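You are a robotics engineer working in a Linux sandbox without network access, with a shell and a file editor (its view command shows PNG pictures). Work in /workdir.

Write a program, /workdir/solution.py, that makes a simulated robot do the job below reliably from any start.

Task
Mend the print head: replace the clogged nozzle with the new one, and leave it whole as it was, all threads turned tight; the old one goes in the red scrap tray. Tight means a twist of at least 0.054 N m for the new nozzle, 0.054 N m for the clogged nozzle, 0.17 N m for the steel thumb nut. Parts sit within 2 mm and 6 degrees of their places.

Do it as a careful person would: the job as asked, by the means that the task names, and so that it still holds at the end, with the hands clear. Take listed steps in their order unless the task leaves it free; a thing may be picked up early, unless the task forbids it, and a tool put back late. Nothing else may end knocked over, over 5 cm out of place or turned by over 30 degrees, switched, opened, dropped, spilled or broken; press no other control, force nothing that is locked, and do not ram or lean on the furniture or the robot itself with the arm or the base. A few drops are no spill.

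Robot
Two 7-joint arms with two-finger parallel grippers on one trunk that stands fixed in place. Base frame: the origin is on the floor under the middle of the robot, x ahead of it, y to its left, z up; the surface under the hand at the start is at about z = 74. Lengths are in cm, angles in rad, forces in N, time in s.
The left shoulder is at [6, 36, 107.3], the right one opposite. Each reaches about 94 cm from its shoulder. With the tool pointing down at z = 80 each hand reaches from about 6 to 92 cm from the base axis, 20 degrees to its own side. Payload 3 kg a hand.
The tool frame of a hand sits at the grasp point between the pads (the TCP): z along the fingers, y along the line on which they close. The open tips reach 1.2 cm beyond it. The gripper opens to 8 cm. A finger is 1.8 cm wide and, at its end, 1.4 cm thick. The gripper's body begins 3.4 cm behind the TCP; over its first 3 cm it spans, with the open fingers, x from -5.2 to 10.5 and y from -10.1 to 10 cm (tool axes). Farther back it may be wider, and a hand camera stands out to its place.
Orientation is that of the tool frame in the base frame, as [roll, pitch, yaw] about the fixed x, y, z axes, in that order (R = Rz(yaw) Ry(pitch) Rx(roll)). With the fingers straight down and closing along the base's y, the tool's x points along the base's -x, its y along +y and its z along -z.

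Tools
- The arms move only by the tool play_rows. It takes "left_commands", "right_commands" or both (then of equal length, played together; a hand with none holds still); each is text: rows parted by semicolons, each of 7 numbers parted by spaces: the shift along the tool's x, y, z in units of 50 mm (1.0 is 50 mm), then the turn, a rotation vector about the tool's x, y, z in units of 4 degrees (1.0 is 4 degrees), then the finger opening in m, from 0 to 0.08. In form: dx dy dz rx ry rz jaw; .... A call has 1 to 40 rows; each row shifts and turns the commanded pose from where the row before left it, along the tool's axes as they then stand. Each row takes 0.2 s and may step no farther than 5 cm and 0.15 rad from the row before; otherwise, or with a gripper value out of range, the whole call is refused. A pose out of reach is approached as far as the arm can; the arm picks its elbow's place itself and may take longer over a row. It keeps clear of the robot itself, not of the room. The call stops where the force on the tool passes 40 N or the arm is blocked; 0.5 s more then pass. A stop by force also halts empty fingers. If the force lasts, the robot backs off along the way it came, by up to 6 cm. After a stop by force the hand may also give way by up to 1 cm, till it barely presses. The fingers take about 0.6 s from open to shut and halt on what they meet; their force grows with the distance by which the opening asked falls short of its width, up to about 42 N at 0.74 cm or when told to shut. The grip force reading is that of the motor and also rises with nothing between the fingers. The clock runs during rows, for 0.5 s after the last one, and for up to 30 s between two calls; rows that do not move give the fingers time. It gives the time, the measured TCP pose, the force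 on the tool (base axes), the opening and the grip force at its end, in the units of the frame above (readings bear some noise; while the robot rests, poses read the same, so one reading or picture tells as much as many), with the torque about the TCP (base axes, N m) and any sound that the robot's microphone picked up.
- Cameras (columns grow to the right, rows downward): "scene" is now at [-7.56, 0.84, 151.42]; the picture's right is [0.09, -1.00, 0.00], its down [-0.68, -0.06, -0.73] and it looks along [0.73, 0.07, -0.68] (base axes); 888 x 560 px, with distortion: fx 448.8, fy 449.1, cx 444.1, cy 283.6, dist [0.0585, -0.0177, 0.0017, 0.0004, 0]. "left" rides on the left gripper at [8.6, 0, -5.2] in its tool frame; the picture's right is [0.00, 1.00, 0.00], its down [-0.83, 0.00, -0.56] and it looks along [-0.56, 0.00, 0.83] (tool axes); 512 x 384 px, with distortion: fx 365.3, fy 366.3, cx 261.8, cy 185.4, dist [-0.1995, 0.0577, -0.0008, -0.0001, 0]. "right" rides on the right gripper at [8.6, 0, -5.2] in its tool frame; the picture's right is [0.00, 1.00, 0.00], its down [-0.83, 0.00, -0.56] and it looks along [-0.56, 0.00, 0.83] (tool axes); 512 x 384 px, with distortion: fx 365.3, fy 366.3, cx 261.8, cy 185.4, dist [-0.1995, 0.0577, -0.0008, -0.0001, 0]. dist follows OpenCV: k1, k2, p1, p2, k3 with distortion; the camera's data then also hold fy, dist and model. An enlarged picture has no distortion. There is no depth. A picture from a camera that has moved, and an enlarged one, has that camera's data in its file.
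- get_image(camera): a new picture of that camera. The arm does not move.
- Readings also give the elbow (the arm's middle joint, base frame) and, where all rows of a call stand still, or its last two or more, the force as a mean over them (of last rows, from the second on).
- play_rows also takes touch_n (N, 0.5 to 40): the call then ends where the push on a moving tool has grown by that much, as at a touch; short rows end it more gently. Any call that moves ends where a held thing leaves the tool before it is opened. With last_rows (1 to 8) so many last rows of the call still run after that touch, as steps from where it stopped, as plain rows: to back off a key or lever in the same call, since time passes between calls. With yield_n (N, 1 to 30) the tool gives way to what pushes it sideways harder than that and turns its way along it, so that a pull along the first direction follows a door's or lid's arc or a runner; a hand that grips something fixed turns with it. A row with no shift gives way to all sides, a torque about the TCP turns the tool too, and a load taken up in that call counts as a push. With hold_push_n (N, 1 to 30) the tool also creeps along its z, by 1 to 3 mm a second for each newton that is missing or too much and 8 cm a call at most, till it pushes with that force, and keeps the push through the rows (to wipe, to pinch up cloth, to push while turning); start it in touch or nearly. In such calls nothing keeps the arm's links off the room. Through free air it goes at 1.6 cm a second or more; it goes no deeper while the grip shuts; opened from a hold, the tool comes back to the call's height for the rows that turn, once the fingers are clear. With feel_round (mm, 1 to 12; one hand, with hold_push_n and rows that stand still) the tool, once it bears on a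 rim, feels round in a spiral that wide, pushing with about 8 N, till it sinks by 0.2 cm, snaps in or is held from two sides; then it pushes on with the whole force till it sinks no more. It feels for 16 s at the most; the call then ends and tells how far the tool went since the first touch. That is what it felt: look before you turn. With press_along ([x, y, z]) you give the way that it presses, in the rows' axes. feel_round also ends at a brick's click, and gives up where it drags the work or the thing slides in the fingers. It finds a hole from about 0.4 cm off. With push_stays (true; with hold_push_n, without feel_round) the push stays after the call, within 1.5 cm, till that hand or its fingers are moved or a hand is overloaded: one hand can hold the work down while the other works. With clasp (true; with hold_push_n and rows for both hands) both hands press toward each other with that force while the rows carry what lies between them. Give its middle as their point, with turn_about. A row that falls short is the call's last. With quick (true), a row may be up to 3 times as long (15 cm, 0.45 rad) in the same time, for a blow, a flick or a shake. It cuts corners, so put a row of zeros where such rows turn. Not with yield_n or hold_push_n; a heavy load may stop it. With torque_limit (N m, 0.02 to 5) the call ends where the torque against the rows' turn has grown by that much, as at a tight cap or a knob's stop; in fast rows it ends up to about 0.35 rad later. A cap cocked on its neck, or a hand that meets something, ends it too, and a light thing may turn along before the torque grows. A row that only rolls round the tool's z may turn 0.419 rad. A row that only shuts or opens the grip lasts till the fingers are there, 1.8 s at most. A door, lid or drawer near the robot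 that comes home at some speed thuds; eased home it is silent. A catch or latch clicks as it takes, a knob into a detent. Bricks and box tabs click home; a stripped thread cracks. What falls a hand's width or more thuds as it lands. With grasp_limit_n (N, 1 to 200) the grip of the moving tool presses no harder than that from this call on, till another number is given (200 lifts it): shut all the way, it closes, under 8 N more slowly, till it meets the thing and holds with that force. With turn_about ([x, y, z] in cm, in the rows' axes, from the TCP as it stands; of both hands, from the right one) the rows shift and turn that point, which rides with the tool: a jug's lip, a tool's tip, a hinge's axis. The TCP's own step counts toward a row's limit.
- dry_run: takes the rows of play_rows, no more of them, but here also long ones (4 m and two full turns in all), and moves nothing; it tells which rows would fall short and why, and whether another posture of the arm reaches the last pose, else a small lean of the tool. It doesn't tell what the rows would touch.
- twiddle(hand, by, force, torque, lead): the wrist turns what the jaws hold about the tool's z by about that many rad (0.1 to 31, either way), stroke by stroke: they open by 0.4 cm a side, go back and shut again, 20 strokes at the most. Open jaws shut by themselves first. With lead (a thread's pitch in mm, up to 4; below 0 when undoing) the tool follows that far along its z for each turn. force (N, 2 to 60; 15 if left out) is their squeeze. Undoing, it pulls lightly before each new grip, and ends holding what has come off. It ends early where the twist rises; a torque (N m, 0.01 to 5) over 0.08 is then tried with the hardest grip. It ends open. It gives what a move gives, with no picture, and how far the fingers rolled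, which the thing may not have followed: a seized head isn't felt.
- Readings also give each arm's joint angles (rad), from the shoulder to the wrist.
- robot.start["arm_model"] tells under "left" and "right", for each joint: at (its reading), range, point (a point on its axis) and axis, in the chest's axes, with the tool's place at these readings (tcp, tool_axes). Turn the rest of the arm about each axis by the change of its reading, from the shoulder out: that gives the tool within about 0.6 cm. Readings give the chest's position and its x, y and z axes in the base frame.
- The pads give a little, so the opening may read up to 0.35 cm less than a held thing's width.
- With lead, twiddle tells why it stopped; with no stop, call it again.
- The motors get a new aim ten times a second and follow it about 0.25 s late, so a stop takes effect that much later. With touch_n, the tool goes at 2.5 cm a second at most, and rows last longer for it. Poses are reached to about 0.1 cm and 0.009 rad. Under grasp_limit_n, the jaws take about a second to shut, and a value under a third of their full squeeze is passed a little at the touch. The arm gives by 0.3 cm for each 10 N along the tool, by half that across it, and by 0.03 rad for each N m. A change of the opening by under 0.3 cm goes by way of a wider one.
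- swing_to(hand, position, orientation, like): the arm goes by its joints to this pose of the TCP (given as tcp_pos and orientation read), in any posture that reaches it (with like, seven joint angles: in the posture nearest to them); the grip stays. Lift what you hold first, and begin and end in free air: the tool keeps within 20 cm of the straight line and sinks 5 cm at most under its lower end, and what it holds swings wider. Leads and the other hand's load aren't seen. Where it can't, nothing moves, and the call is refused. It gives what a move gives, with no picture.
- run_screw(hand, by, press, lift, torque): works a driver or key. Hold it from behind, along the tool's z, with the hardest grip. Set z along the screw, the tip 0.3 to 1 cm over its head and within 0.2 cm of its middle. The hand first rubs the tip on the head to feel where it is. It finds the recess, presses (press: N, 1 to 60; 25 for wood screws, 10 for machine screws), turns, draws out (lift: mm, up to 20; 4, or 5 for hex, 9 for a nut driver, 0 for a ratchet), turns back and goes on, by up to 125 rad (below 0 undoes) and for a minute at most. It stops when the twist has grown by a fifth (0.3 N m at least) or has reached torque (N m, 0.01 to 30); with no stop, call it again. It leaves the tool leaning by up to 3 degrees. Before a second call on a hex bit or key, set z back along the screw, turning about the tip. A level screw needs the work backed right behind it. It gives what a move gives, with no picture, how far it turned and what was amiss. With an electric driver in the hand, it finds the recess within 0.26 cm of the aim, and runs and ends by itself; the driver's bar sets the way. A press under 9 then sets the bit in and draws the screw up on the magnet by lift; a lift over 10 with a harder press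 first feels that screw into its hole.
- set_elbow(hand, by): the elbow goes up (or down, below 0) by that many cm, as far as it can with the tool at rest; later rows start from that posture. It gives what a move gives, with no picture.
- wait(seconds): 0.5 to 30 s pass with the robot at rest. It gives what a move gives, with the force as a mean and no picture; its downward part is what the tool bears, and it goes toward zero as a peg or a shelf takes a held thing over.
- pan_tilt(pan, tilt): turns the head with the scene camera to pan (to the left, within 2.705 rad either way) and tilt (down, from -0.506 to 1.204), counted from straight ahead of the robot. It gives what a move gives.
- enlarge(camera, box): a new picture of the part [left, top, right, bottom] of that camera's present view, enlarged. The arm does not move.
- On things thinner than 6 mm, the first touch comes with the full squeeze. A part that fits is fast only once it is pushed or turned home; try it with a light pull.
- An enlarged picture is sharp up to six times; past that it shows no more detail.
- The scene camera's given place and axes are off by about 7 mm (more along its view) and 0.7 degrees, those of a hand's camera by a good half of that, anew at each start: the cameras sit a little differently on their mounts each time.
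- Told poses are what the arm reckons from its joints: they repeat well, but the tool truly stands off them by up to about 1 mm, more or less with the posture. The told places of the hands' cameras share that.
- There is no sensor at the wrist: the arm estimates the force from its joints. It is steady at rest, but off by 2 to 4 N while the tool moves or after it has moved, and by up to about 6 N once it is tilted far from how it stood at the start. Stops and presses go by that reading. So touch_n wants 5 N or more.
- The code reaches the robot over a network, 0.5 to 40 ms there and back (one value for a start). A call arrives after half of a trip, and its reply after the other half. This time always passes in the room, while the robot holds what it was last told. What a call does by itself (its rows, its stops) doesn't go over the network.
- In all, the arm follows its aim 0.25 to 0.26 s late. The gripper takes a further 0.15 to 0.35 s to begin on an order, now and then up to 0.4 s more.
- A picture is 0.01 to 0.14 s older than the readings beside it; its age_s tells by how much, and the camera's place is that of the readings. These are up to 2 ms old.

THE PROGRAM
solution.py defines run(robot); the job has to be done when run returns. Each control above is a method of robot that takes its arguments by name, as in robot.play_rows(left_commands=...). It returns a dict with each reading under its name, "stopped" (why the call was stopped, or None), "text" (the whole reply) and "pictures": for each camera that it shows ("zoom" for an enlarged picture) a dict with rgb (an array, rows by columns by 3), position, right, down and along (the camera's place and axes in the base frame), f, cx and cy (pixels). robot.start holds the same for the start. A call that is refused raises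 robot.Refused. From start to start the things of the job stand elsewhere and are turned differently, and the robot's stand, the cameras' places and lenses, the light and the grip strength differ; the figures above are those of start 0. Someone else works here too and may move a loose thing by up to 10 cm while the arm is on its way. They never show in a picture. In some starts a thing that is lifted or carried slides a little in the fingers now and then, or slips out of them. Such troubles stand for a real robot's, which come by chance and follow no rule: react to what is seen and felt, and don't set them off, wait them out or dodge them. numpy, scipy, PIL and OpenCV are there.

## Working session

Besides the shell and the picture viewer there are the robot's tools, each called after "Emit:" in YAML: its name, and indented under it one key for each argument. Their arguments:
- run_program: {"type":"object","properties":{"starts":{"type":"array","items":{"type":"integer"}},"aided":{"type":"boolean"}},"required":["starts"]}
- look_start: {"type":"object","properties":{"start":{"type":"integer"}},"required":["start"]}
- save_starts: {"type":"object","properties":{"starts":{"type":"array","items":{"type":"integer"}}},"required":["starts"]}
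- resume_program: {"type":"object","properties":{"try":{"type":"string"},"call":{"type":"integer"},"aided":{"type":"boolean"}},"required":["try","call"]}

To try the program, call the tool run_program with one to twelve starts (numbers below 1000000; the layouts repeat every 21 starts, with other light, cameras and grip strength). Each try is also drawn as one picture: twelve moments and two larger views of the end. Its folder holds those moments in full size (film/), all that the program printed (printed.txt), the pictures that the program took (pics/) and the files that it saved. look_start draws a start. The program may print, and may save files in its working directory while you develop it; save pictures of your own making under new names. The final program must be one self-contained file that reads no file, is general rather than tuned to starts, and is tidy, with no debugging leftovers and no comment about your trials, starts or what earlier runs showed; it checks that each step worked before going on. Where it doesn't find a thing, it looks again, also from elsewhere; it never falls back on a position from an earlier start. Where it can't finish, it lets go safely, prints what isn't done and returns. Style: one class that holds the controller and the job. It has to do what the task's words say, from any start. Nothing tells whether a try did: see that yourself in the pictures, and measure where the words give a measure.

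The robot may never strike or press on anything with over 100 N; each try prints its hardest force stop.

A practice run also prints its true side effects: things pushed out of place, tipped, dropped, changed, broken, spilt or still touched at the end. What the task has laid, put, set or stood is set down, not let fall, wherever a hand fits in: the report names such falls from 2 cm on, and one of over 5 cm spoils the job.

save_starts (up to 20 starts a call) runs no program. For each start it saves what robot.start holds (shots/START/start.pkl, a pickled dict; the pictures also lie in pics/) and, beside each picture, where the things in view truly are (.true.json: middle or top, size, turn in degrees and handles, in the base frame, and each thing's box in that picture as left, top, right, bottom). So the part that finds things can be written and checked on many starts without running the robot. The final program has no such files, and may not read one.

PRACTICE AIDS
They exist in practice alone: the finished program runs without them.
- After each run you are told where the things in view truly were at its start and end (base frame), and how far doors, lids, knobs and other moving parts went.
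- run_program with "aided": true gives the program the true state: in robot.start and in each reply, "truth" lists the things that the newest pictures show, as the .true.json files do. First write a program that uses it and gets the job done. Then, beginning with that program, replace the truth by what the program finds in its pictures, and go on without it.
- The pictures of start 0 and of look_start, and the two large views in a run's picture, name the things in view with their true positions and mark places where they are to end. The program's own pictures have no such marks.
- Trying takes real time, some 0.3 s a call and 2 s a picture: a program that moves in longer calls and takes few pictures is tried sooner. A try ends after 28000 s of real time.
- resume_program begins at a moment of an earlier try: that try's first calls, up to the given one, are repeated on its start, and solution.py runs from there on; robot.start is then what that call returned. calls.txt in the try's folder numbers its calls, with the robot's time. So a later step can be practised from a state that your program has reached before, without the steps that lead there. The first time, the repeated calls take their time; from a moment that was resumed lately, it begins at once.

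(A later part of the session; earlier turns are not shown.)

```bash
cd /workdir && wc -l src/*.py dev/*.py lab/*.py && cat src/0_head.py
```

```text
   661 src/0_head.py
   235 src/1_motion.py
   235 src/2_see.py
   390 src/3_job.py
    90 dev/base.py
    15 dev/build.py
    23 dev/e1.py
    17 dev/e10.py
    27 dev/e11.py
    26 dev/e12.py
    22 dev/e13.py
    36 dev/e2.py
    16 dev/e3.py
    28 dev/e4.py
    36 dev/e5.py
    38 dev/e6.py
    25 dev/e7.py
    14 dev/e8.py
    13 dev/e9.py
    12 dev/ed.py
   123 dev/hook.py
    17 dev/x_cal.py
    65 lab/bundle.py
    44 lab/cal0.py
    19 lab/col.py
     8 lab/hist.py
    34 lab/lib.py
     9 lab/t1.py
     6 lab/t2.py
    19 lab/t3.py
    13 lab/t4.py
    13 lab/t5.py
    15 lab/t6.py
    18 lab/t7.py
     2 lab/t8.py
    18 lab/tri.py
    76 lab/vis.py
  2458 total
"""Replaces the clogged nozzle of a print head and puts the head together again.

Lengths are in cm, angles in rad. A pose is a pair (position, rotation matrix).
"""
from contextlib import suppress
from functools import lru_cache, partial
from itertools import product
from types import SimpleNamespace as Record

import cv2
import numpy as np
from numpy.lib.stride_tricks import sliding_window_view
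from scipy.ndimage import distance_transform_edt, map_coordinates, median_filter
from scipy.optimize import least_squares
from scipy.spatial.transform import Rotation

DEG = np.pi / 180
UP = np.array([0.0, 0.0, 1.0])
SIDE = {'left': -1, 'right': 1}
BENCH = 74.0                # rough height of the work surface; a touch refines it
YAWS = np.arange(0, 360, 10) * DEG
ATTEMPTS = 12
CELL = 0.5                  # grid of the chart of obstacles
LIKELY, SURE = 0.25, 0.45   # scores of a search
ANY, STEEL, BLACK, RED, ORANGE, BRASS, BLUE, PURPLE, SOOT = range(9)


# ---------------------------------------------------------------- geometry

def vec(*values):
    return np.array(values, float)


def turn(rotvec):
    return cv2.Rodrigues(np.asarray(rotvec, float))[0]


def angle_between(a, b):
    return np.linalg.norm(Rotation.from_matrix(a.T @ b).as_rotvec())


def wrap(angle, period=2 * np.pi):
    return (angle + period / 2) % period - period / 2


def heading(direction):
    return np.arctan2(direction[1], direction[0])


def attitude(yaw, pitch=0.0, roll=0.0):
    """Tool axes. At yaw 0 the camera is on the robot's side; a pitch raises it, a roll tips the closing line."""
    return turn(yaw * UP) @ np.diag([-1.0, 1.0, -1.0]) @ turn([roll, 0, 0]) @ turn([0, pitch, 0])


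def station_at(position, yaw=0.0, pitch=0.0, roll=0.0):
    """A station is a hand's position and its three angles."""
    return np.r_[position, yaw, pitch, roll]


def pose_of(station):
    return station[:3].copy(), attitude(*station[3:])


def raised(station, height):
    return station + station_at(height * UP)


def between(start, goal, step, angle_step=0.13):
    """The stations on a straight way, without its start."""
    change = goal - start
    count = int(max(np.linalg.norm(change[:3]) / step, np.abs(change[3:]).sum() / angle_step)) + 1
    return [start + change * (k + 1) / count for k in range(count)]


def to_world(pose, points):
    return points @ pose[1].T + pose[0]


def to_local(pose, points):
    return (points - pose[0]) @ pose[1]


def compose(pose, inner):
    return to_world(pose, inner[0]), pose[1] @ inner[1]


def relative(pose, other):
    return to_local(pose, other[0]), pose[1].T @ other[1]


def cylinder(r, z0, z1, colour=ANY, x=0, y=0, top=None):
    return x, y, 0, 0, r, r if top is None else top, z0, z1, colour


def block(x0, x1, y0, y1, z0, z1, colour=ANY, r=0):
    return (x0 + x1) / 2, (y0 + y1) / 2, (x1 - x0) / 2 - r, (y1 - y0) / 2 - r, r, r, z0, z1, colour


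def shape(solids, holes=(), name='', **facts):
    """Solids are upright prisms with rounded corners; holes are flat ones that only add an edge."""
    return Record(name=name, solids=np.array(solids, float), holes=np.array(holes, float).reshape(-1, 9), **facts)


def distances(solids, points):
    """Signed distance from each point to each of the solids."""
    x, y, half_x, half_y, r0, r1, z0, z1 = solids.T[:8].astype(np.float32)
    px, py, pz = np.moveaxis(points.astype(np.float32)[..., None], -2, 0)
    qx, qy = np.abs(px - x) - half_x, np.abs(py - y) - half_y
    radius = r0 + (r1 - r0) * np.clip((pz - z0) / (z1 - z0 + 1e-6), 0, 1)
    flat = np.hypot(np.maximum(qx, 0), np.maximum(qy, 0)) + np.minimum(np.maximum(qx, qy), 0) - radius
    tall = np.maximum(z0 - pz, pz - z1)
    return np.hypot(np.maximum(flat, 0), np.maximum(tall, 0)) + np.minimum(np.maximum(flat, tall), 0)


def distance(solids, points):
    return distances(solids, points).min(-1, initial=np.inf)


def rim(solid, step, level):
    """Points and tangents round a solid, at a level from 0 (foot) to 1 (top)."""
    return traced_rim(tuple(solid), step, level)


@lru_cache(maxsize=None)
def traced_rim(solid, step, level):
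    x, y, half_x, half_y, r0, r1, z0, z1 = solid[:8]
    points, tangents = [], []
    for k, signs in enumerate(((1, 1), (-1, 1), (-1, -1), (1, -1))):
        corner = vec(x, y) + vec(half_x, half_y) * signs
        arc, side = max(3, int(1.6 * r0 / step)) if r0 else 1, int(2 * (half_x, half_y)[k % 2] / step)
        a = np.r_[k + (np.arange(arc) + 0.5) / arc, np.full(side, k + 1)] * np.pi / 2
        run = np.r_[np.zeros(arc), (np.arange(side) + 0.5) / max(side, 1) * 2 * (half_x, half_y)[k % 2]]
        along = np.c_[-np.sin(a), np.cos(a)]
        points.append(corner + (r0 + level * (r1 - r0)) * np.c_[np.cos(a), np.sin(a)] + run[:, None] * along)
        tangents.append(along)
    points, tangents = np.vstack(points), np.vstack(tangents)
    return np.c_[points, np.full(len(points), z0 + level * (z1 - z0))], np.c_[tangents, np.zeros(len(points))]


def outline(thing, eye, step):
    """Points and tangents of the edges that a shape may show to an eye, in its own frame."""
    edges = [rim(hole, step / 2, 1) for hole in thing.holes]
    for solid in thing.solids:
        foot, top = rim(solid, step, 0), rim(solid, step, 1)
        edges += [foot, top]
        bearing = wrap(heading((foot[0] - eye).T) - heading(solid[:2] - eye[:2]))
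        count = int((solid[7] - solid[6]) / step)
        for k in (bearing.argmin(), bearing.argmax()) if count else ():
            rise = top[0][k] - foot[0][k]
            edges.append((foot[0][k] + np.outer((np.arange(count) + 0.5) / count, rise),
                          np.tile(rise / np.linalg.norm(rise), (count, 1))))
    return [np.vstack(column) for column in zip(*edges)]


def skin(thing, step):
    """Points spread over the faces of a shape, and the colour that each should have."""
    points, colours = [], []
    for solid in thing.solids:
        count = max(1, int((solid[7] - solid[6]) / step))
        rings = [rim(solid, step, (k + 0.5) / count)[0] for k in range(count)]
        for level in (0, 1):
            edge = rim(solid, step, level)[0]
            rings += [edge.mean(0) + share * (edge - edge.mean(0))[::skip] for share, skip in ((0.8, 1), (0.5, 2))]
        points += rings
        colours += [solid[8]] * sum(map(len, rings))
    points, colours = np.vstack(points), np.array(colours, int)
    keep = distance(thing.holes, points) > 0.05
    return points[keep], colours[keep]


def hidden(bodies, eye, points):
    """Which points lie behind one of the bodies, each a pair (shape, pose), as seen from the eye."""
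    covered = np.zeros(len(points), bool)
    if not len(points):
        return covered
    sight = eye - points
    sight = sight / np.linalg.norm(sight, axis=1)[:, None]
    probes = points + sight * np.r_[np.arange(0.06, 0.8, 0.12), np.arange(0.8, 8, 0.3)][:, None, None]
    middles = probes.mean(1)
    spreads = np.linalg.norm(probes - middles[:, None], axis=2).max(1)
    for thing, pose in bodies:
        near = distances(thing.solids, to_local(pose, middles)) < spreads[:, None]
        if near.any():
            tested = to_local(pose, probes[near.any(1)][:, ~covered])
            covered[~covered] = (distance(thing.solids[near.any(0)], tested) < -0.02).any(0)
    return covered


# ---------------------------------------------------------------- the things

def nozzle(name, colour):
    return shape([cylinder(0.245, 0, 2.18, STEEL), cylinder(0.73, 2.18, 3.09, colour),
                  cylinder(0.36, 3.09, 3.5, colour), cylinder(0.36, 3.5, 4.02, colour, top=0.13)],
                 name=name, colour=colour, size=4.0, seat=vec(0, 0, 4.4), grip=vec(0, 0, 2.63), depth=0.85,
                 width=1.41, opening=2.3, squeeze=20, lead=0.1, turns=4.0, stroke=193 * DEG, teeth=14, wrench=30,
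                 band=0.9, entry=2.1, slack=0.9, span=(-50, 70), tilts=(0, 90))


OLD = nozzle('clogged nozzle', SOOT)
NEW = nozzle('new nozzle', BRASS)
NUT = shape([cylinder(0.8, 0, 0.85, STEEL), cylinder(1.18, 0.85, 1.9, STEEL)],
            [cylinder(0.28, 1.9, 1.9), cylinder(0.28, 0, 0)],
            name='thumb nut', colour=STEEL, size=2.6, seat=vec(0, -5, 6.6), grip=vec(0, 0, 1.38), depth=0.55,
            width=2.3, opening=3.1, squeeze=20, lead=0.08, turns=6.25, stroke=101 * DEG, teeth=16, wrench=40,
            band=1.05, entry=1.0, slack=0.25, span=(-25, 50), tilts=(0, 180, 90, 64))
COVER = shape([cylinder(1.3, 0, 2.3, BLUE)], [cylinder(0.5, 2.3, 2.3), cylinder(1.0, 0, 0)],
              name='heater cover', colour=BLUE, size=3.0, seat=vec(0, 0, 5.5), grip=vec(0, 0, 1.4), depth=0.6,
              width=2.55, opening=3.6, squeeze=15, lead=0, turns=0,
              band=1.8, entry=2.9, slack=0.2, span=(-25, 50), tilts=(0, 180, 90))
DUCT = shape([cylinder(2.09, 0, 2, ORANGE), block(-0.8, 0.8, -5.8, 4.3, 0, 0.4, ORANGE),
              block(1.5, 2.97, -0.86, 0.86, 0, 1.37, ORANGE)],
             [cylinder(0.87, 2, 2), cylinder(0.32, 0.4, 0.4, y=-5), cylinder(0.43, 0.4, 0.4, y=3.5),
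              cylinder(1.6, 0, 0)],
             name='cooling duct', colour=ORANGE, size=10.0, seat=vec(0, 0, 6.2), grip=vec(0.45, 0, 1.4), depth=0.6,
             width=5.03, opening=6.5, squeeze=20, lead=0, turns=0,
             band=1.2, entry=2.2, slack=0.2, span=(-40, 80), tilts=(0, 180))
TRAY = shape([block(-4.3, 4.3, -5.3, 5.3, 0, 0.4, RED, r=1)]
             + [block(x - 0.15, x + 0.15, -4.9, 4.9, 0, 2.5, RED) for x in (-4.15, 4.15)]
             + [block(-3.9, 3.9, y - 0.15, y + 0.15, 0, 2.5, RED) for y in (-5.15, 5.15)],
             name='scrap tray', colour=RED, size=11.0, grip=vec(0, 0, 1.3), tilts=(0,))
FRAME = shape([block(-3.96, 5.36, -6.16, 6.16, 0, 0.6, PURPLE, r=0.2), block(-2.2, 2.2, -5.8, 4.28, 2.5, 2.75, STEEL),
               block(2.28, 4.17, -1.75, 1.75, 0.6, 4), block(-1.67, 1.67, 2.82, 4.18, 2.75, 6.13, BLACK, r=0.15),
               cylinder(0.33, 6.2, 6.95, STEEL, y=3.5), cylinder(0.78, 2.8, 6.2, BLACK, y=-5),
               cylinder(0.24, 6.2, 7.3, STEEL, y=-5), cylinder(1.38, 3, 5.1, RED), cylinder(1.25, 5.3, 5.5, STEEL),
               cylinder(1, 5.5, 6.5, BRASS), block(-1.9, 4.2, 2.18, 2.88, 0.6, 2, PURPLE),
               block(-1.9, 4.2, -2.88, -2.18, 0.6, 2, PURPLE)],
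              [cylinder(0.29, 6.5, 6.5)], name='print head')
THINGS = {thing.name: thing for thing in (OLD, NEW, NUT, COVER, DUCT, TRAY)}


def assembly(parts):
    """The print head with these parts in their seats."""
    def seated(rows, part):
        return rows + np.r_[part.seat[:2], 0, 0, 0, 0, part.seat[2], part.seat[2], 0]
    return shape(np.vstack([FRAME.solids] + [seated(part.solids, part) for part in parts]),
                 np.vstack([FRAME.holes] + [seated(part.holes, part) for part in parts]),
                 name=FRAME.name, colour=ORANGE, size=13.0, grip=vec(0, 0, 7.3), tilts=(0,))


@lru_cache(maxsize=None)
def gripper(opening):
    """The hand in its tool frame."""
    solids = [block(-1.9, 1.9, -10.1, 10.1, -4.4, -3.4), block(-3.1, 3.1, -10.1, 10.1, -11.3, -4.4),
              block(-5.2, -2.8, -2.2, 2.2, -8.2, -4.4), block(7.6, 10.5, -1.5, 1.5, -8.3, -5.1),
              cylinder(4.6, -17, -11.3), cylinder(6, -26, -17)]
    for side in (-1, 1):
        for inner, outer, z0, z1 in ((0, 1.4, -0.6, 1.2), (0.2, 2, -1.4, -0.6), (0.5, 2.7, -3.4, -1.4)):
            solids.append(block(-0.95, 0.95, *sorted(side * (opening / 2 + vec(inner, outer))), z0, z1))
    return shape(solids)


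def wire(thing, step):
    """Points along the foot, waist and top of each solid."""
    return np.vstack([rim(solid, max(step, solid[2:5].max() / 8), level)[0]
                      for solid in thing.solids for level in (0, 0.5, 1)])


def orientations(thing, tilts):
    """Rotations that give a thing each of these tilts (degrees) toward every side."""
    def yaws(tilt):
        return YAWS[:18 if thing is TRAY else None] if thing.size > 5 else YAWS[::2] if tilt % 180 else [0]
    return [turn(yaw * UP) @ turn([0, tilt * DEG, 0]) for tilt in tilts for yaw in yaws(tilt)]


def grip_height(thing, axes):
    """How high the thing's grip point is over its lowest point."""
    return -((wire(thing, 0.3) - thing.grip) @ axes[2]).min()


def placed(thing, point, axes):
    """The pose that has the thing's grip point at this point."""
    return point - axes @ thing.grip, axes


def spun(thing, pose, rotvec):
    """The pose after a turn about the thing's grip point."""
    pivot, spin = to_world(pose, thing.grip), turn(rotvec)
    return pivot + spin @ (pose[0] - pivot), spin @ pose[1]


def grip_yaws(part, pose):
    """The yaws of a hand whose fingers close across the part."""
    if part is DUCT:
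        return heading(pose[1][:, 0]) + vec(90, -90) * DEG
    return YAWS if abs(pose[1][2, 2]) > 0.98 else heading(pose[1][:, 2]) + vec(0, 180) * DEG


def squared(part, pose):
    """A part's pose in the tool frame once the pads have centred it and turned it parallel to them."""
    across = pose[1][:, 0] if part is DUCT else np.cross(pose[1][:, 2], np.cross([0, 1, 0], pose[1][:, 2]))
    position, axes = spun(part, pose, np.cross(across, [0, np.sign(across[1]), 0]) / np.linalg.norm(across))
    return position - to_world((position, axes), part.grip) * [0, 1, 0], axes


def purchase(part, pose):
    """The length of the part's gripping band that lies well between the pads, from its pose in the tool frame."""
    x, _, z = to_world(pose, part.grip + np.linspace(-0.5, 0.5, 11)[:, None] * part.band * UP).T
    return part.band * np.clip((0.85 - np.maximum(np.abs(x), np.abs(z - 0.3))) / 0.25, 0, 1).mean()


def upright_pitch(axis):
    """The hand's pitch at which a part stands upright, given the part's axis in the tool frame."""
    return np.arctan2(axis[0], -axis[2])


# ---------------------------------------------------------------- pictures

def make_view(picture, tool=np.eye(3), fix=np.zeros(6)):
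    """A pinhole picture; fix is the camera's error of place and turn, in the axes of tool."""
    rgb = np.asarray(picture['rgb'])
    axes = np.array([picture['right'], picture['down'], picture['along']], float).T
    view = Record(rgb=rgb, tone=cv2.GaussianBlur(np.sqrt(rgb.astype(np.float32)), (0, 0), 1), tool=tool,
                  told=(vec(*picture['position']), axes), f=picture['f'], centre=vec(picture['cx'], picture['cy']),
< truncated lines 353-414 >
...lg.norm(along, axis=1)[:, None] + 1e-9
    return pixels, along[:, ::-1] * [-1, 1]


def fresh_colour(view, thing):
    """The pixels of the thing's colour that no known body of that colour accounts for."""
    return palette(view)[thing.colour] & ~silhouettes(view, view.blockers, 0.2, [thing.colour])


def matches(view, thing, poses, radius):
    """Slides each of the poses over the picture by up to radius; yields its best (score, pose).

    A good place has the thing's edges, its colours inside them, and not its main colour just outside.
    """
    centre = to_world(poses[0], thing.grip)
    scale = pixels_per_cm(view, centre)
    shrink = min(1.0, 50 / thing.size / scale)
    reach = int(radius * scale * shrink) + 1
    half = reach + int(thing.size * scale * shrink) + 4
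    origin = project(view, centre) * shrink - half
    warp = np.array([[shrink, 0, -origin[0]], [0, shrink, -origin[1]]])
    shifts = np.arange(-reach, reach + 1)

    def window(image):
        soft = cv2.GaussianBlur(image.astype(np.float32), (0, 0), 0.5 / shrink)
        return cv2.warpAffine(soft, warp, (2 * half + 1,) * 2)

    def patches(image, pixels):
        u, v = np.clip(np.round(pixels * shrink - origin).astype(int), reach, 2 * half - reach).T
        return sliding_window_view(image, (len(shifts),) * 2)[v - reach, u - reach]

    tone, inside = window(view.tone), cv2.erode(window(np.ones(view.rgb.shape[:2])), np.ones((3, 3))) > 0.99
    gx, gy = (cv2.Sobel(tone, -1, *order) / 4 for order in ((1, 0), (0, 1)))
    field = ((gx + 1j * gy) ** 2).sum(-1) * inside
    field = np.complex64(field / (np.abs(field) + 0.15))
    faces, colours = skin(thing, thing.size / 10)
    masks = {colour: window(palette(view)[colour]) for colour in set(colours) - {ANY}}
    fresh, own = window(fresh_colour(view, thing)), colours == thing.colour
    compass = np.c_[np.cos(YAWS[::2]), np.sin(YAWS[::2])]
    for pose in poses:
        points, tangents = visible_edges(view, thing, pose, thing.size / 20)
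        shown = in_view(view, thing, pose, faces) & (colours != ANY)
        if len(points) < 12 or (shown & own).sum() < 3:
            yield 0.0, pose
            continue
        pixels, normals = edge_normals(view, pose, points, tangents)
        edges = (patches(field, pixels) * np.complex64((normals @ [1, -1j]) ** 2)[:, None, None]).real
        sectors = np.array_split(heading(normals.T * np.sign(normals[:, 1])).argsort(), 3)
        score = np.maximum(edges.mean(0) + np.min([edges[sector].mean(0) for sector in sectors], 0), 0) / 2
        pixels = project(view, to_world(pose, faces))
        if thing.colour != STEEL:
            ring = pixels[own][(pixels[own] @ compass.T).argmax(0)] + (0.08 * thing.size * scale + 1) * compass
            score = ((score + 0.3) / 1.3 * (1 - patches(fresh, ring).mean(0)) ** 2
                     * np.minimum(1, 3 * patches(fresh, pixels[shown & own]).mean(0)))
        score *= sum(patches(mask, pixels[shown & (colours == colour)]).sum(0)
                     for colour, mask in masks.items()) / shown.sum() * min(1, 5 * shown.mean())
        row, column = np.unravel_index(score.argmax(), score.shape)
        centre = to_world(pose, thing.grip)
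        moved = on_plane(view, project(view, centre) + shifts[[column, row]] / shrink, centre[2])
        yield float(score[row, column]), placed(thing, moved, pose[1])


def best_of(results):
    return max(results, key=lambda result: result[0])


def search(view, thing, poses, radius):
    return best_of(matches(view, thing, poses, radius))


def match_edges(view, thing, pose, reach):
    """Pairs the shape's visible edge points with the picture's edges within reach of them."""
    points, tangents = visible_edges(view, thing, pose, min(thing.size / 30, 0.2))
    pixels, normals = edge_normals(view, pose, points, tangents)
    scale = pixels_per_cm(view, pose[0])
    span = max(3, int(reach * scale))
    steps = np.arange(-span - 1, span + 2)
    lines = pixels[:, None] + normals[:, None] * steps[:, None]
    inside = ((lines > 1) & (lines < vec(*view.rgb.shape[1::-1]) - 2)).all((1, 2))
    points, pixels, normals, lines = points[inside], pixels[inside], normals[inside], lines[inside]
    if len(points) < 12:
        return None
    profile = sum(cv2.remap(view.tone, np.float32(lines + aside * normals[:, None, ::-1] * [1, -1]), None,
                            cv2.INTER_LINEAR) for aside in (-2, 0, 2)) / 3
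    slope, steps = np.linalg.norm(profile[:, 2:] - profile[:, :-2], axis=-1), steps[1:-1]
    peak = np.pad((slope[:, 1:-1] >= slope[:, 2:]) & (slope[:, 1:-1] >= slope[:, :-2]), ((0, 0), (1, 1)))
    merit = peak * np.minimum(slope, 2.5) * np.exp(-(steps / span) ** 2)
    k = np.clip(merit.argmax(1), 1, len(steps) - 2)
    before, at, after = (slope[np.arange(len(k)), k + offset] for offset in (-1, 0, 1))
    offset = steps[k] + np.clip(0.5 * (before - after) / np.minimum(before - 2 * at + after, -1e-6), -0.5, 0.5)
    strength = at * (merit.max(1) > 0)
    return Record(view=view, points=points, pixels=pixels + normals * offset[:, None], normals=normals, scale=scale,
                  weight=np.clip(strength - 0.15, 0, 1), strong=strength > 0.3)


def misfit(pairs, pose):
    """How far each edge point is from its edge in the picture, in cm."""
    return ((project(pairs.view, to_world(pose, pairs.points)) - pairs.pixels) * pairs.normals).sum(1) / pairs.scale


def softened(gaps):
    """Errors with less weight on the large ones, which mostly come from wrong pairs."""
    return np.sign(gaps) * np.sqrt(np.log1p(gaps ** 2))


def fit(views, thing, pose, freedom, axes=np.eye(3), reaches=(0.25, 0.12, 0.06, 0.06)):
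    """Pulls a pose onto the pictures' edges; gives (share of the edges that agree, pose).

    freedom is the likely error along and about the given axes; 0 holds that direction fixed.
    """
    freedom = np.array(freedom, float)
    free = freedom > 0

    def moved(values):
        change = np.zeros(6)
        change[free] = values * freedom[free]
        position, turned = spun(thing, pose, axes @ change[3:])
        return position + axes @ change[:3], turned

    values = np.zeros(free.sum())
    for reach in reaches:
        found = [pairs for pairs in (match_edges(view, thing, moved(values), reach) for view in views) if pairs]
        if not found:
            return 0.0, pose

        def errors(trial):
            gaps = np.concatenate([pairs.weight * misfit(pairs, moved(trial)) for pairs in found]) / (reach / 4)
            return np.r_[softened(gaps) * reach / 0.2, trial]
        values = least_squares(errors, values, max_nfev=12).x
    agree = np.concatenate([pairs.strong & (np.abs(misfit(pairs, moved(values))) < 0.04 + 1 / pairs.scale)
                            for pairs in found])
    return agree.mean(), moved(values)


def adjust(views, thing, poses, rough, height_error):
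    """Finds a hand camera's error and the pose of an upright thing together, from its pose in each view."""
    def place(values):
        return rough[0] + values[6:9], turn(values[9] * UP) @ rough[1]

    values, likely = np.zeros(10), vec(0.5, 0.5, 0.5, 0.005, 0.005, 0.005, 9, 9, height_error, 1) / 8
    for reach in (0.1, 0.12, 0.06, 0.06):
        found = [pairs for pairs in map(partial(match_edges, reach=reach), views, [thing] * len(views), poses) if pairs]

        def errors(trial):
            for view in views:
                corrected(view, trial[:6])
            gaps = np.concatenate([pairs.weight * misfit(pairs, place(trial)) for pairs in found]) / 0.02
            return np.r_[softened(gaps), trial / likely]
        values = least_squares(errors, values, x_scale='jac').x
        errors(values)
        poses = [place(values)] * len(views)
    return values[:6], place(values)


def crossing(views, points):
    """Where the lines of sight through these points come nearest to each other, and by how far they miss."""
    rays = [point - view.pose[0] for view, point in zip(views, points)]
    across = [np.eye(3) - np.outer(ray, ray) / (ray @ ray) for ray in rays]
    middle = np.linalg.solve(sum(across), sum(map(np.dot, across, points)))
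    return middle, np.linalg.norm(across[0] @ (middle - points[0]))


def locate(views, part, centre):
    """Finds a part near a point in views from two sides, however it is turned; gives (confidence, pose)."""
    spins = orientations(part, part.tilts + (() if part is DUCT else (30, 60, 120, 150)))
    for radius in (1.5 if part is NUT else 3, 0.8):
        trials = []
        for hits in zip(*(matches(view, part, [placed(part, centre, spin) for spin in spins], radius) for view in views)):
            point, miss = crossing(views, [to_world(pose, part.grip) for _, pose in hits])
            trials.append((np.mean([score for score, _ in hits]) - 0.2 * miss, point, hits[0][1][1]))
        trials.sort(key=lambda trial: -trial[0])
        centre = trials[0][1]
    results = []
    for _, point, spin in trials[:8]:
        share, pose = fit(views, part, placed(part, point, spin), (0.3, 0.3, 0.3, 0.1, 0.1, 0.1 * (part is DUCT)))
        tilt = np.arccos(np.clip(pose[1][2, 2], -1, 1))
        gap = min(vec(*part.tilts) * DEG - tilt, key=abs)
        if abs(gap) < 8 * DEG:
            pose = spun(part, pose, gap * turn(heading(pose[1][:, 2]) * UP)[:, 1])
            share, pose = fit(views, part, pose, (0.1, 0.1, 0.1, 0, 0, 0.02), reaches=(0.1, 0.06))
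        score = np.mean([search(view, part, [pose], 0.1)[0] for view in views])
        results.append((share * min(1, score / 0.35) - 0.05 * (abs(gap) > 8 * DEG), pose))
    return best_of(results)


def roughness(view):
    soft = cv2.GaussianBlur(view.tone, (0, 0), 1)
    return np.sqrt(sum((cv2.Sobel(soft, -1, *order) / 4) ** 2 for order in ((1, 0), (0, 1))).sum(-1))


def plain_bench(view):
    palette(view)
    _, sat, val = view.hsv
    plain = (sat < 0.16) & (val > 0.5) & (roughness(view) < 0.45)
    return cv2.morphologyEx(plain.astype(np.uint8), cv2.MORPH_OPEN, np.ones((3, 3)))


def silhouettes(view, bodies, margin, colours=range(9)):
    """The pixels that the bodies' solids of these colours cover."""
    mask = np.zeros(view.rgb.shape[:2], np.uint8)
    for thing, pose in bodies:
        thickness = max(1, int(2 * margin * pixels_per_cm(view, pose[0])))
        for solid in thing.solids[np.isin(thing.solids[:, 8], colours)]:
            corners = to_world(pose, np.vstack([rim(solid, 1, level)[0] for level in (0, 1)]))
            if to_local(view.pose, corners)[:, 2].min() > 1:
                hull = cv2.convexHull(np.int32(project(view, corners)))
                cv2.polylines(cv2.fillConvexPoly(mask, hull, 1), [hull], True, 1, thickness)
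    return mask > 0


def sample(view, mask, points, outside):
    pixels = np.float32(project(view, points)).reshape(-1, points.shape[-2], 2)
    return cv2.remap(mask, pixels, None, cv2.INTER_NEAREST, borderValue=outside).reshape(points.shape[:-1]) > 0


def skyline(view, known, place):
    """The pixels of bare bench round a place, and a function for the greatest height that the outlines allow.

    Dark things are taken to rise straight from their foot, and sheets of paper to lean back.
    """
    eye, plain = view.pose[0], plain_bench(view)
    tape = cv2.dilate(np.uint8(palette(view)[BRASS]), np.ones((9, 9)))
    _, labels, stats, _ = cv2.connectedComponentsWithStats(plain | tape | silhouettes(view, known, 0.9), None, 4)
    large = stats[:, 4] > 150 * pixels_per_cm(view, place) ** 2
    clear = np.uint8(large[labels] & (labels > 0))
    clear = cv2.morphologyEx(cv2.dilate(clear, np.ones((5, 5))), cv2.MORPH_CLOSE, np.ones((7, 7)))
    bearings, ranges = np.arange(-70, 70, 0.25) * DEG, np.arange(35, 140, 0.4)
    ground = np.r_[eye[:2], place[2]] + ranges[:, None] * np.c_[np.cos(bearings), np.sin(bearings), 0 * bearings][:, None]
    free = sample(view, clear, ground, 0)
    pale = sample(view, np.uint8((view.hsv[1] < 0.2) & (view.hsv[2] > 0.8)), ground, 0)

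    def last(marks):
        return np.maximum.accumulate(np.where(marks, ranges, 0), 1)

    def bound(marks):
        beyond = np.minimum.accumulate(np.where(marks, ranges, 1e4)[:, ::-1], 1)[:, ::-1]
        return (eye[2] - place[2]) * (1 - ranges / beyond)

    front = last(free)
    pale &= ranges - front > 0.5
    walls = median_filter(bound(free | pale) * (last(pale) <= front), (7, 1))
    heights = np.minimum(bound(free), np.maximum(walls, 2.2 * (ranges - front)))
    heights *= (front > 0) & ~sample(view, clear, ground, 1)

    def height_at(points):
        x, y, _ = np.moveaxis(points - eye, -1, 0)
        index = [np.interp(values, axis, np.arange(len(axis)))
                 for values, axis in ((np.arctan2(y, x), bearings), (np.hypot(x, y), ranges))]
        return map_coordinates(heights, index, order=0)

    return plain & clear, height_at


def seeds(view, thing, z):
    """Pixels at which the thing may be: patches of its colour, or for bare steel, grey patches that aren't plain.

    Patches of the right size come first, and among them those nearest to the middle of the picture.
    """
    mask = np.uint8(fresh_colour(view, thing))
    if thing.colour == STEEL:
        mask &= (roughness(view) > 0.45) & ~silhouettes(view, view.blockers, 0.2, [ANY, BLACK])
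        mask &= cv2.erode(np.uint8((view.hsv[1] < 0.35) & (view.hsv[2] > 0.3) & ~view.masks[PURPLE]), np.ones((5, 5)))
        mask = cv2.morphologyEx(mask, cv2.MORPH_CLOSE, np.ones((5, 5)))
    count, labels, stats, centres = cv2.connectedComponentsWithStats(mask)
    whole, pieces = [], []
    for k in range(1, count):
        size = thing.size * pixels_per_cm(view, on_plane(view, centres[k], z))
        if not 0.01 < stats[k, 4] / size ** 2 < 6:
            continue
        if stats[k, 2:4].max() < 1.4 * size:
            (whole if stats[k, 4] > 0.04 * size ** 2 else pieces).append(centres[k])
            continue
        pixels = np.argwhere(labels == k)[:, ::-1]
        cells = (pixels // (0.6 * size)) @ [1, 1000]
        pieces += [pixels[cells == cell].mean(0) for cell in np.unique(cells) if (cells == cell).sum() > size ** 2 / 50]
    middle = vec(*mask.shape[::-1]) / 2
    return [pixel for group in (whole, pieces) for pixel in sorted(group, key=lambda at: np.linalg.norm(at - middle))]


def knurl(view, part, pose):
    """The light and dark of the teeth on the side of a part that faces the camera, by their bearing."""
    solid = part.solids[1]
    bearings = np.round(heading(view.pose[0] - pose[0]) / (10 * DEG)) * 10 * DEG + np.arange(-50, 51) * DEG
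    ring = solid[4] * np.c_[np.cos(bearings), np.sin(bearings), 0 * bearings]
    points = pose[0] + ring + (solid[6] + np.linspace(0.2, 0.8, 12)[:, None, None] * (solid[7] - solid[6])) * UP
    shade = cv2.remap(view.tone, np.float32(project(view, points)), None, cv2.INTER_LINEAR).mean((0, 2))
    return (shade * np.hanning(len(shade))) @ np.exp(1j * part.teeth * bearings) / len(shade)
```

```bash
cd /workdir && cat src/1_motion.py
```

```text
class Repair:
    """The controller of both arms, what it knows of the bench, and the job."""

    def __init__(self, robot):
        self.robot, self.now = robot, robot.start
        self.lenses = {name: make_view(picture) for name, picture in robot.start['pictures'].items()}
        self.mounts = {hand: relative(self.tool(hand), self.lenses[hand].pose) for hand in SIDE}
        self.fixes = {name: np.zeros(6) for name in self.lenses}
        self.aim = {hand: self.tool(hand) for hand in SIDE}
        self.jaw = {hand: min(self.width(hand), 8.0) for hand in SIDE}
        self.hand = None                        # the hand that is at work
        self.main = None                        # the hand that turns the threads
        self.calibrated = set()
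        self.head = vec(0, 0, BENCH), np.eye(3)
        self.mounted = [OLD, COVER, DUCT, NUT]
        self.lies = {}                          # name: pose of each loose thing
        self.missing = {}                       # name: where a thing that has to be looked for was last
        self.held = None                        # the part in the hand and its pose in the tool frame
        self.misses = []                        # attitudes in which the hand failed to take the present part
        self.felt = np.zeros(3)                 # how far a thread's axis is felt to be from where it was seen
        self.chart = None                       # free bench and heights of unknown things

    # ------------------------------------------------------------ moving

    def tool(self, hand=None):
        hand = hand or self.hand
        return (vec(*self.now[hand + '_tcp_pos']),
                Rotation.from_euler('xyz', self.now[hand + '_orientation']).as_matrix())

    def width(self, hand=None):
        return self.now[(hand or self.hand) + '_gripper_width']

    def shoulder(self, hand):
        return vec(*self.now['chest position']) + vec(6, -36 * SIDE[hand], 0)

    def unwound(self, hand, position, yaw):
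        """The yaw within half a turn of the middle of the wrist's range, and how far from it."""
        middle = heading(position - self.shoulder(hand)) + 50 * DEG * SIDE[hand]
        return middle + wrap(yaw - middle), abs(wrap(yaw - middle))

    def station(self):
        position, axes = self.aim[self.hand]
        yaw = self.unwound(self.hand, position, heading(axes[:, 1]) - np.pi / 2)[0]
        return station_at(position, yaw, np.arctan2(axes[2, 0], -axes[2, 2]), -np.arcsin(axes[2, 1]))

    def spare_reach(self, hand, station):
        position, axes = pose_of(station)
        arm = (position - 20.7 * axes[:, 2] - self.shoulder(hand)) @ axes
        return 71.9 - np.hypot(arm[2], np.hypot(*arm[:2]) - 8.8)

    def reachable(self, station):
        """The pose of a station, leaning a little toward the shoulder where the arm would be stretched."""
        position, axes = pose_of(station)
        lean = np.clip((0.6 - self.spare_reach(self.hand, station)) / 20, 0, 3 * DEG)
        return position, turn(-lean * turn(heading(position - self.shoulder(self.hand)) * UP)[:, 1]) @ axes

    def play(self, stations, jaws=None, **options):
        """Goes through the stations, with one row for each unless that is too long; tells whether it got to the end."""
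        rows = []
        for station, jaw in zip(stations, np.broadcast_to(self.jaw[self.hand] if jaws is None else jaws, len(stations))):
            start, goal = self.aim[self.hand], self.reachable(station)
            shift, spin = relative(start, goal)
            spin = Rotation.from_matrix(spin).as_rotvec()
            count = int(max(np.linalg.norm(shift) / 4.9,
                            np.linalg.norm(spin) / (0.415 if np.hypot(*spin[:2]) < 1e-6 else 0.148))) + 1
            for k in range(count):
                numbers = np.r_[shift @ turn(spin * k / count) / count / 5, spin / count / (4 * DEG), jaw / 100]
                rows.append(' '.join('%.5f' % number for number in numbers.round(5) + 0.0))
            self.aim[self.hand], self.jaw[self.hand] = goal, jaw
        for first in range(0, len(rows), 40):
            self.now = self.robot.play_rows(**{self.hand + '_commands': ';'.join(rows[first:first + 40])}, **options)
            stopped = self.now['stopped']
            if stopped:
                self.aim[self.hand] = self.tool()
            if self.dropped() or stopped:
                return False
        return True

    def dropped(self):
        """Notices that the part has slipped out of the fingers."""
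        if not self.held or self.width() > self.held.part.width - 0.3:
            return False
        self.now = self.robot.wait(seconds=1.5)
        if self.width() > 0.3:
            return False
        self.missing[self.held.part.name] = to_world(self.load_pose(), self.held.part.grip)
        self.held = None
        return True

    def load_pose(self):
        return compose(self.tool(), self.held.pose)

    def glide(self, goal, step=3.0, **options):
        return self.play(between(self.station(), goal, step), **options)

    def believe_reading(self, gain=0.8):
        """Moves the aim toward the reading, so that the next row makes up for the arm's lag."""
        aim, (position, axes) = self.aim[self.hand], self.tool()
        spin = Rotation.from_matrix(aim[1].T @ axes).as_rotvec()
        self.aim[self.hand] = aim[0] + gain * (position - aim[0]), aim[1] @ turn(gain * spin)

    def settle(self, goal, within=0.06):
        for _ in range(2):
            position, axes = self.tool()
            if np.linalg.norm(position - goal[:3]) < within and angle_between(axes, self.reachable(goal)[1]) < within / 6:
                break
            self.believe_reading()
            self.glide(goal)

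    def lower(self, goal, touch, beyond=0.0):
        """Goes down to the goal and a little beyond, or till a touch; gives the height above the goal."""
        for _ in range(3):
            before, held = self.tool()[0][2], self.held
            arrived = self.glide(raised(goal, -beyond), 0.25 if beyond else 0.5, touch_n=touch)
            left = self.tool()[0][2] - goal[2]
            if arrived or left < 0.15 or before - self.tool()[0][2] < 0.1 or self.held is not held:
                break
        return left

    def set_jaw(self, opening, force=None):
        self.play([self.station()], opening, **({'grasp_limit_n': force} if force else {}))

    def take_over(self, hand):
        """Puts this hand to work, after the other has gone out of the way."""
        if self.hand not in (None, hand):
            self.rest()
        self.hand = hand

    def rest(self):
        self.travel(station_at(self.shoulder(self.hand) + vec(32, -4 * SIDE[self.hand], 3)))

    # ------------------------------------------------------------ keeping clear

    def bodies(self, without=None):
        head = [(assembly([part for part in self.mounted if part is not without]), self.head)] if self.chart else []
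        return head + [(THINGS[name], pose) for name, pose in self.lies.items() if THINGS[name] is not without]

    def obstacles(self, opening, without=None, load=False):
        hand, bodies = gripper(round(opening, 1)), self.bodies(without)
        points = wire(hand, 0.5)
        if load and self.held:
            points = np.vstack([points, to_world(self.held.pose, wire(self.held.part, 0.5))])
        cloud = np.vstack([to_world(pose, wire(thing, 0.3)) for thing, pose in bodies] or [0 * UP])
        return Record(hand=hand, points=points, bodies=bodies, cloud=cloud)

    def room(self, station, obstacles):
        """The gaps from the hand to the known things, to the bench, and to what the chart holds."""
        pose = pose_of(station)
        points = to_world(pose, obstacles.points)
        low = points[points[:, 2] < self.head[0][2] + 11]
        gaps = [3.0]
        if len(low):
            near = obstacles.cloud[np.linalg.norm(obstacles.cloud - pose[0], axis=1) < 14]
            gaps += [distance(obstacles.hand.solids, to_local(pose, near)).min(initial=3)]
            gaps += [distance(thing.solids, to_local(place, low)).min() for thing, place in obstacles.bodies]
        return min(gaps), points[:, 2].min() - self.head[0][2], self.charted_gap(points).min()

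    def choose(self, options, obstacles):
        """The best of (cost, hand, station, extra) once the want of room and reach is added to the cost."""
        best, least = None, 30
        for cost, hand, station, extra in sorted(options, key=lambda option: option[0]):
            if cost >= least:
                break
            station[3], twist = self.unwound(hand, station[:3], station[3])
            spare = self.spare_reach(hand, station)
            cost += 0.3 * max(0, 1.5 - spare) + 3 * max(0, twist - 2.3)
            if spare < -0.4 or twist > 155 * DEG or cost >= least:
                continue
            known, bench, charted = self.room(station, obstacles)
            cost += 5 * max(0, 0.9 - known) ** 2 + 40 * max(0, 0.15 - bench) + 2 * max(0, 1.3 - charted) ** 2
            if cost < least:
                best, least = Record(hand=hand, station=station, extra=extra, cost=cost, gap=min(known, bench)), cost
        return best

    def travel(self, goal):
        """Goes to a station by the lowest way that is clear, turning the hand where there is room for it."""
        start, obstacles = self.station(), self.obstacles(self.width(), load=True)

        def gap(station):
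            known, bench, charted = self.room(station, obstacles)
            return min(known, bench + 0.5, charted, self.spare_reach(self.hand, station) + 1.5, 1.5)

        top = max(start[2], goal[2])
        bends = [start + (goal - start) * (share if start[2] == top else 1 - share) for share in (0.3, 0.5, 0.7)]
        routes = [[goal]] + [[np.r_[bend[:2], top, bend[3:]], goal] for bend in bends]
        for back in (0, 6, 14):
            for height in (0, 3, 7, 13):
                level = max(top, min(top, self.head[0][2] + 16) + height)
                ends = [np.r_[end[:2], level, end[3:]] for end in (start, goal)]
                hub = min(ends, key=lambda end: np.linalg.norm(end[:2] - self.shoulder(self.hand)[:2]))[:3]
                hub = hub + back * turn(heading(self.shoulder(self.hand) - hub) * UP)[:, 0]
                routes.append([ends[0], np.r_[hub, start[3:]], np.r_[hub, goal[3:]], ends[1], goal])
        wanted, best = min(gap(start), gap(goal)) - 0.1, (-np.inf, None)
        for route in routes:
            legs = [(a, b) for a, b in zip([start] + route, route) if np.abs(a - b).max() > 1e-6]
            worst = min((gap(station) for leg in legs for station in between(*leg, 1.5, 0.15)), default=np.inf)
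            if worst > best[0] + 0.05:
                best = worst, legs
            if worst >= wanted:
                break
        way = [station for leg in best[1] for station in between(*leg, 2.0 if self.held else 4.0)]
        if way and not self.play(way):
            return False
        self.settle(goal, 0.15)
        return True

    def charted_gap(self, points):
        """The distance from each point to the space that unknown things may fill; below 0 inside it."""
        if self.chart is None:
            return np.full(len(points), 3.0)
        return map_coordinates(self.chart.field, ((points - self.chart.corner) / CELL).T, order=1, cval=3.0)

    def draw_chart(self, view):
        """Marks the free bench and the space that the things on it may fill, as the head camera sees them."""
        known = [(assembly(self.mounted), self.head)] + [(THINGS[name], pose) for name, pose in self.lies.items()]
        bare, height_at = skyline(view, known, self.head[0])
        corner = self.head[0] - vec(44, 48, 1)
        cells = corner + CELL * np.moveaxis(np.mgrid[:int(88 / CELL), :int(96 / CELL), :1][..., 0], 0, -1)
        heights = height_at(cells)[..., None]
        filled = (np.arange(-1, 32, CELL) < heights) & (heights > 0)
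        field = np.where(filled, 0.5 - distance_transform_edt(filled), distance_transform_edt(~filled) - 0.5) * CELL
        self.chart = Record(view=view, bare=bare, corner=corner, field=np.float16(np.minimum(field, 3)).astype(np.float32))

    def levels(self, thing, view, pixel):
        """The heights of the faces that could bear the thing if it is seen at this pixel."""
        levels = [self.head[0][2]]
        for body, pose in self.bodies(thing) if hasattr(thing, 'width') else ():
            for solid in body.solids[(body.solids[:, 2:4] + body.solids[:, 4:5]).min(1) > 0.7]:
                level = pose[0][2] + solid[7]
                spot = to_local(pose, on_plane(view, pixel, level + 1.2))
                if distance(solid[None], spot - 1.2 * UP) < 0.8 and distance(body.solids, spot - 0.7 * UP) > 0:
                    levels.append(level)
        return levels
```

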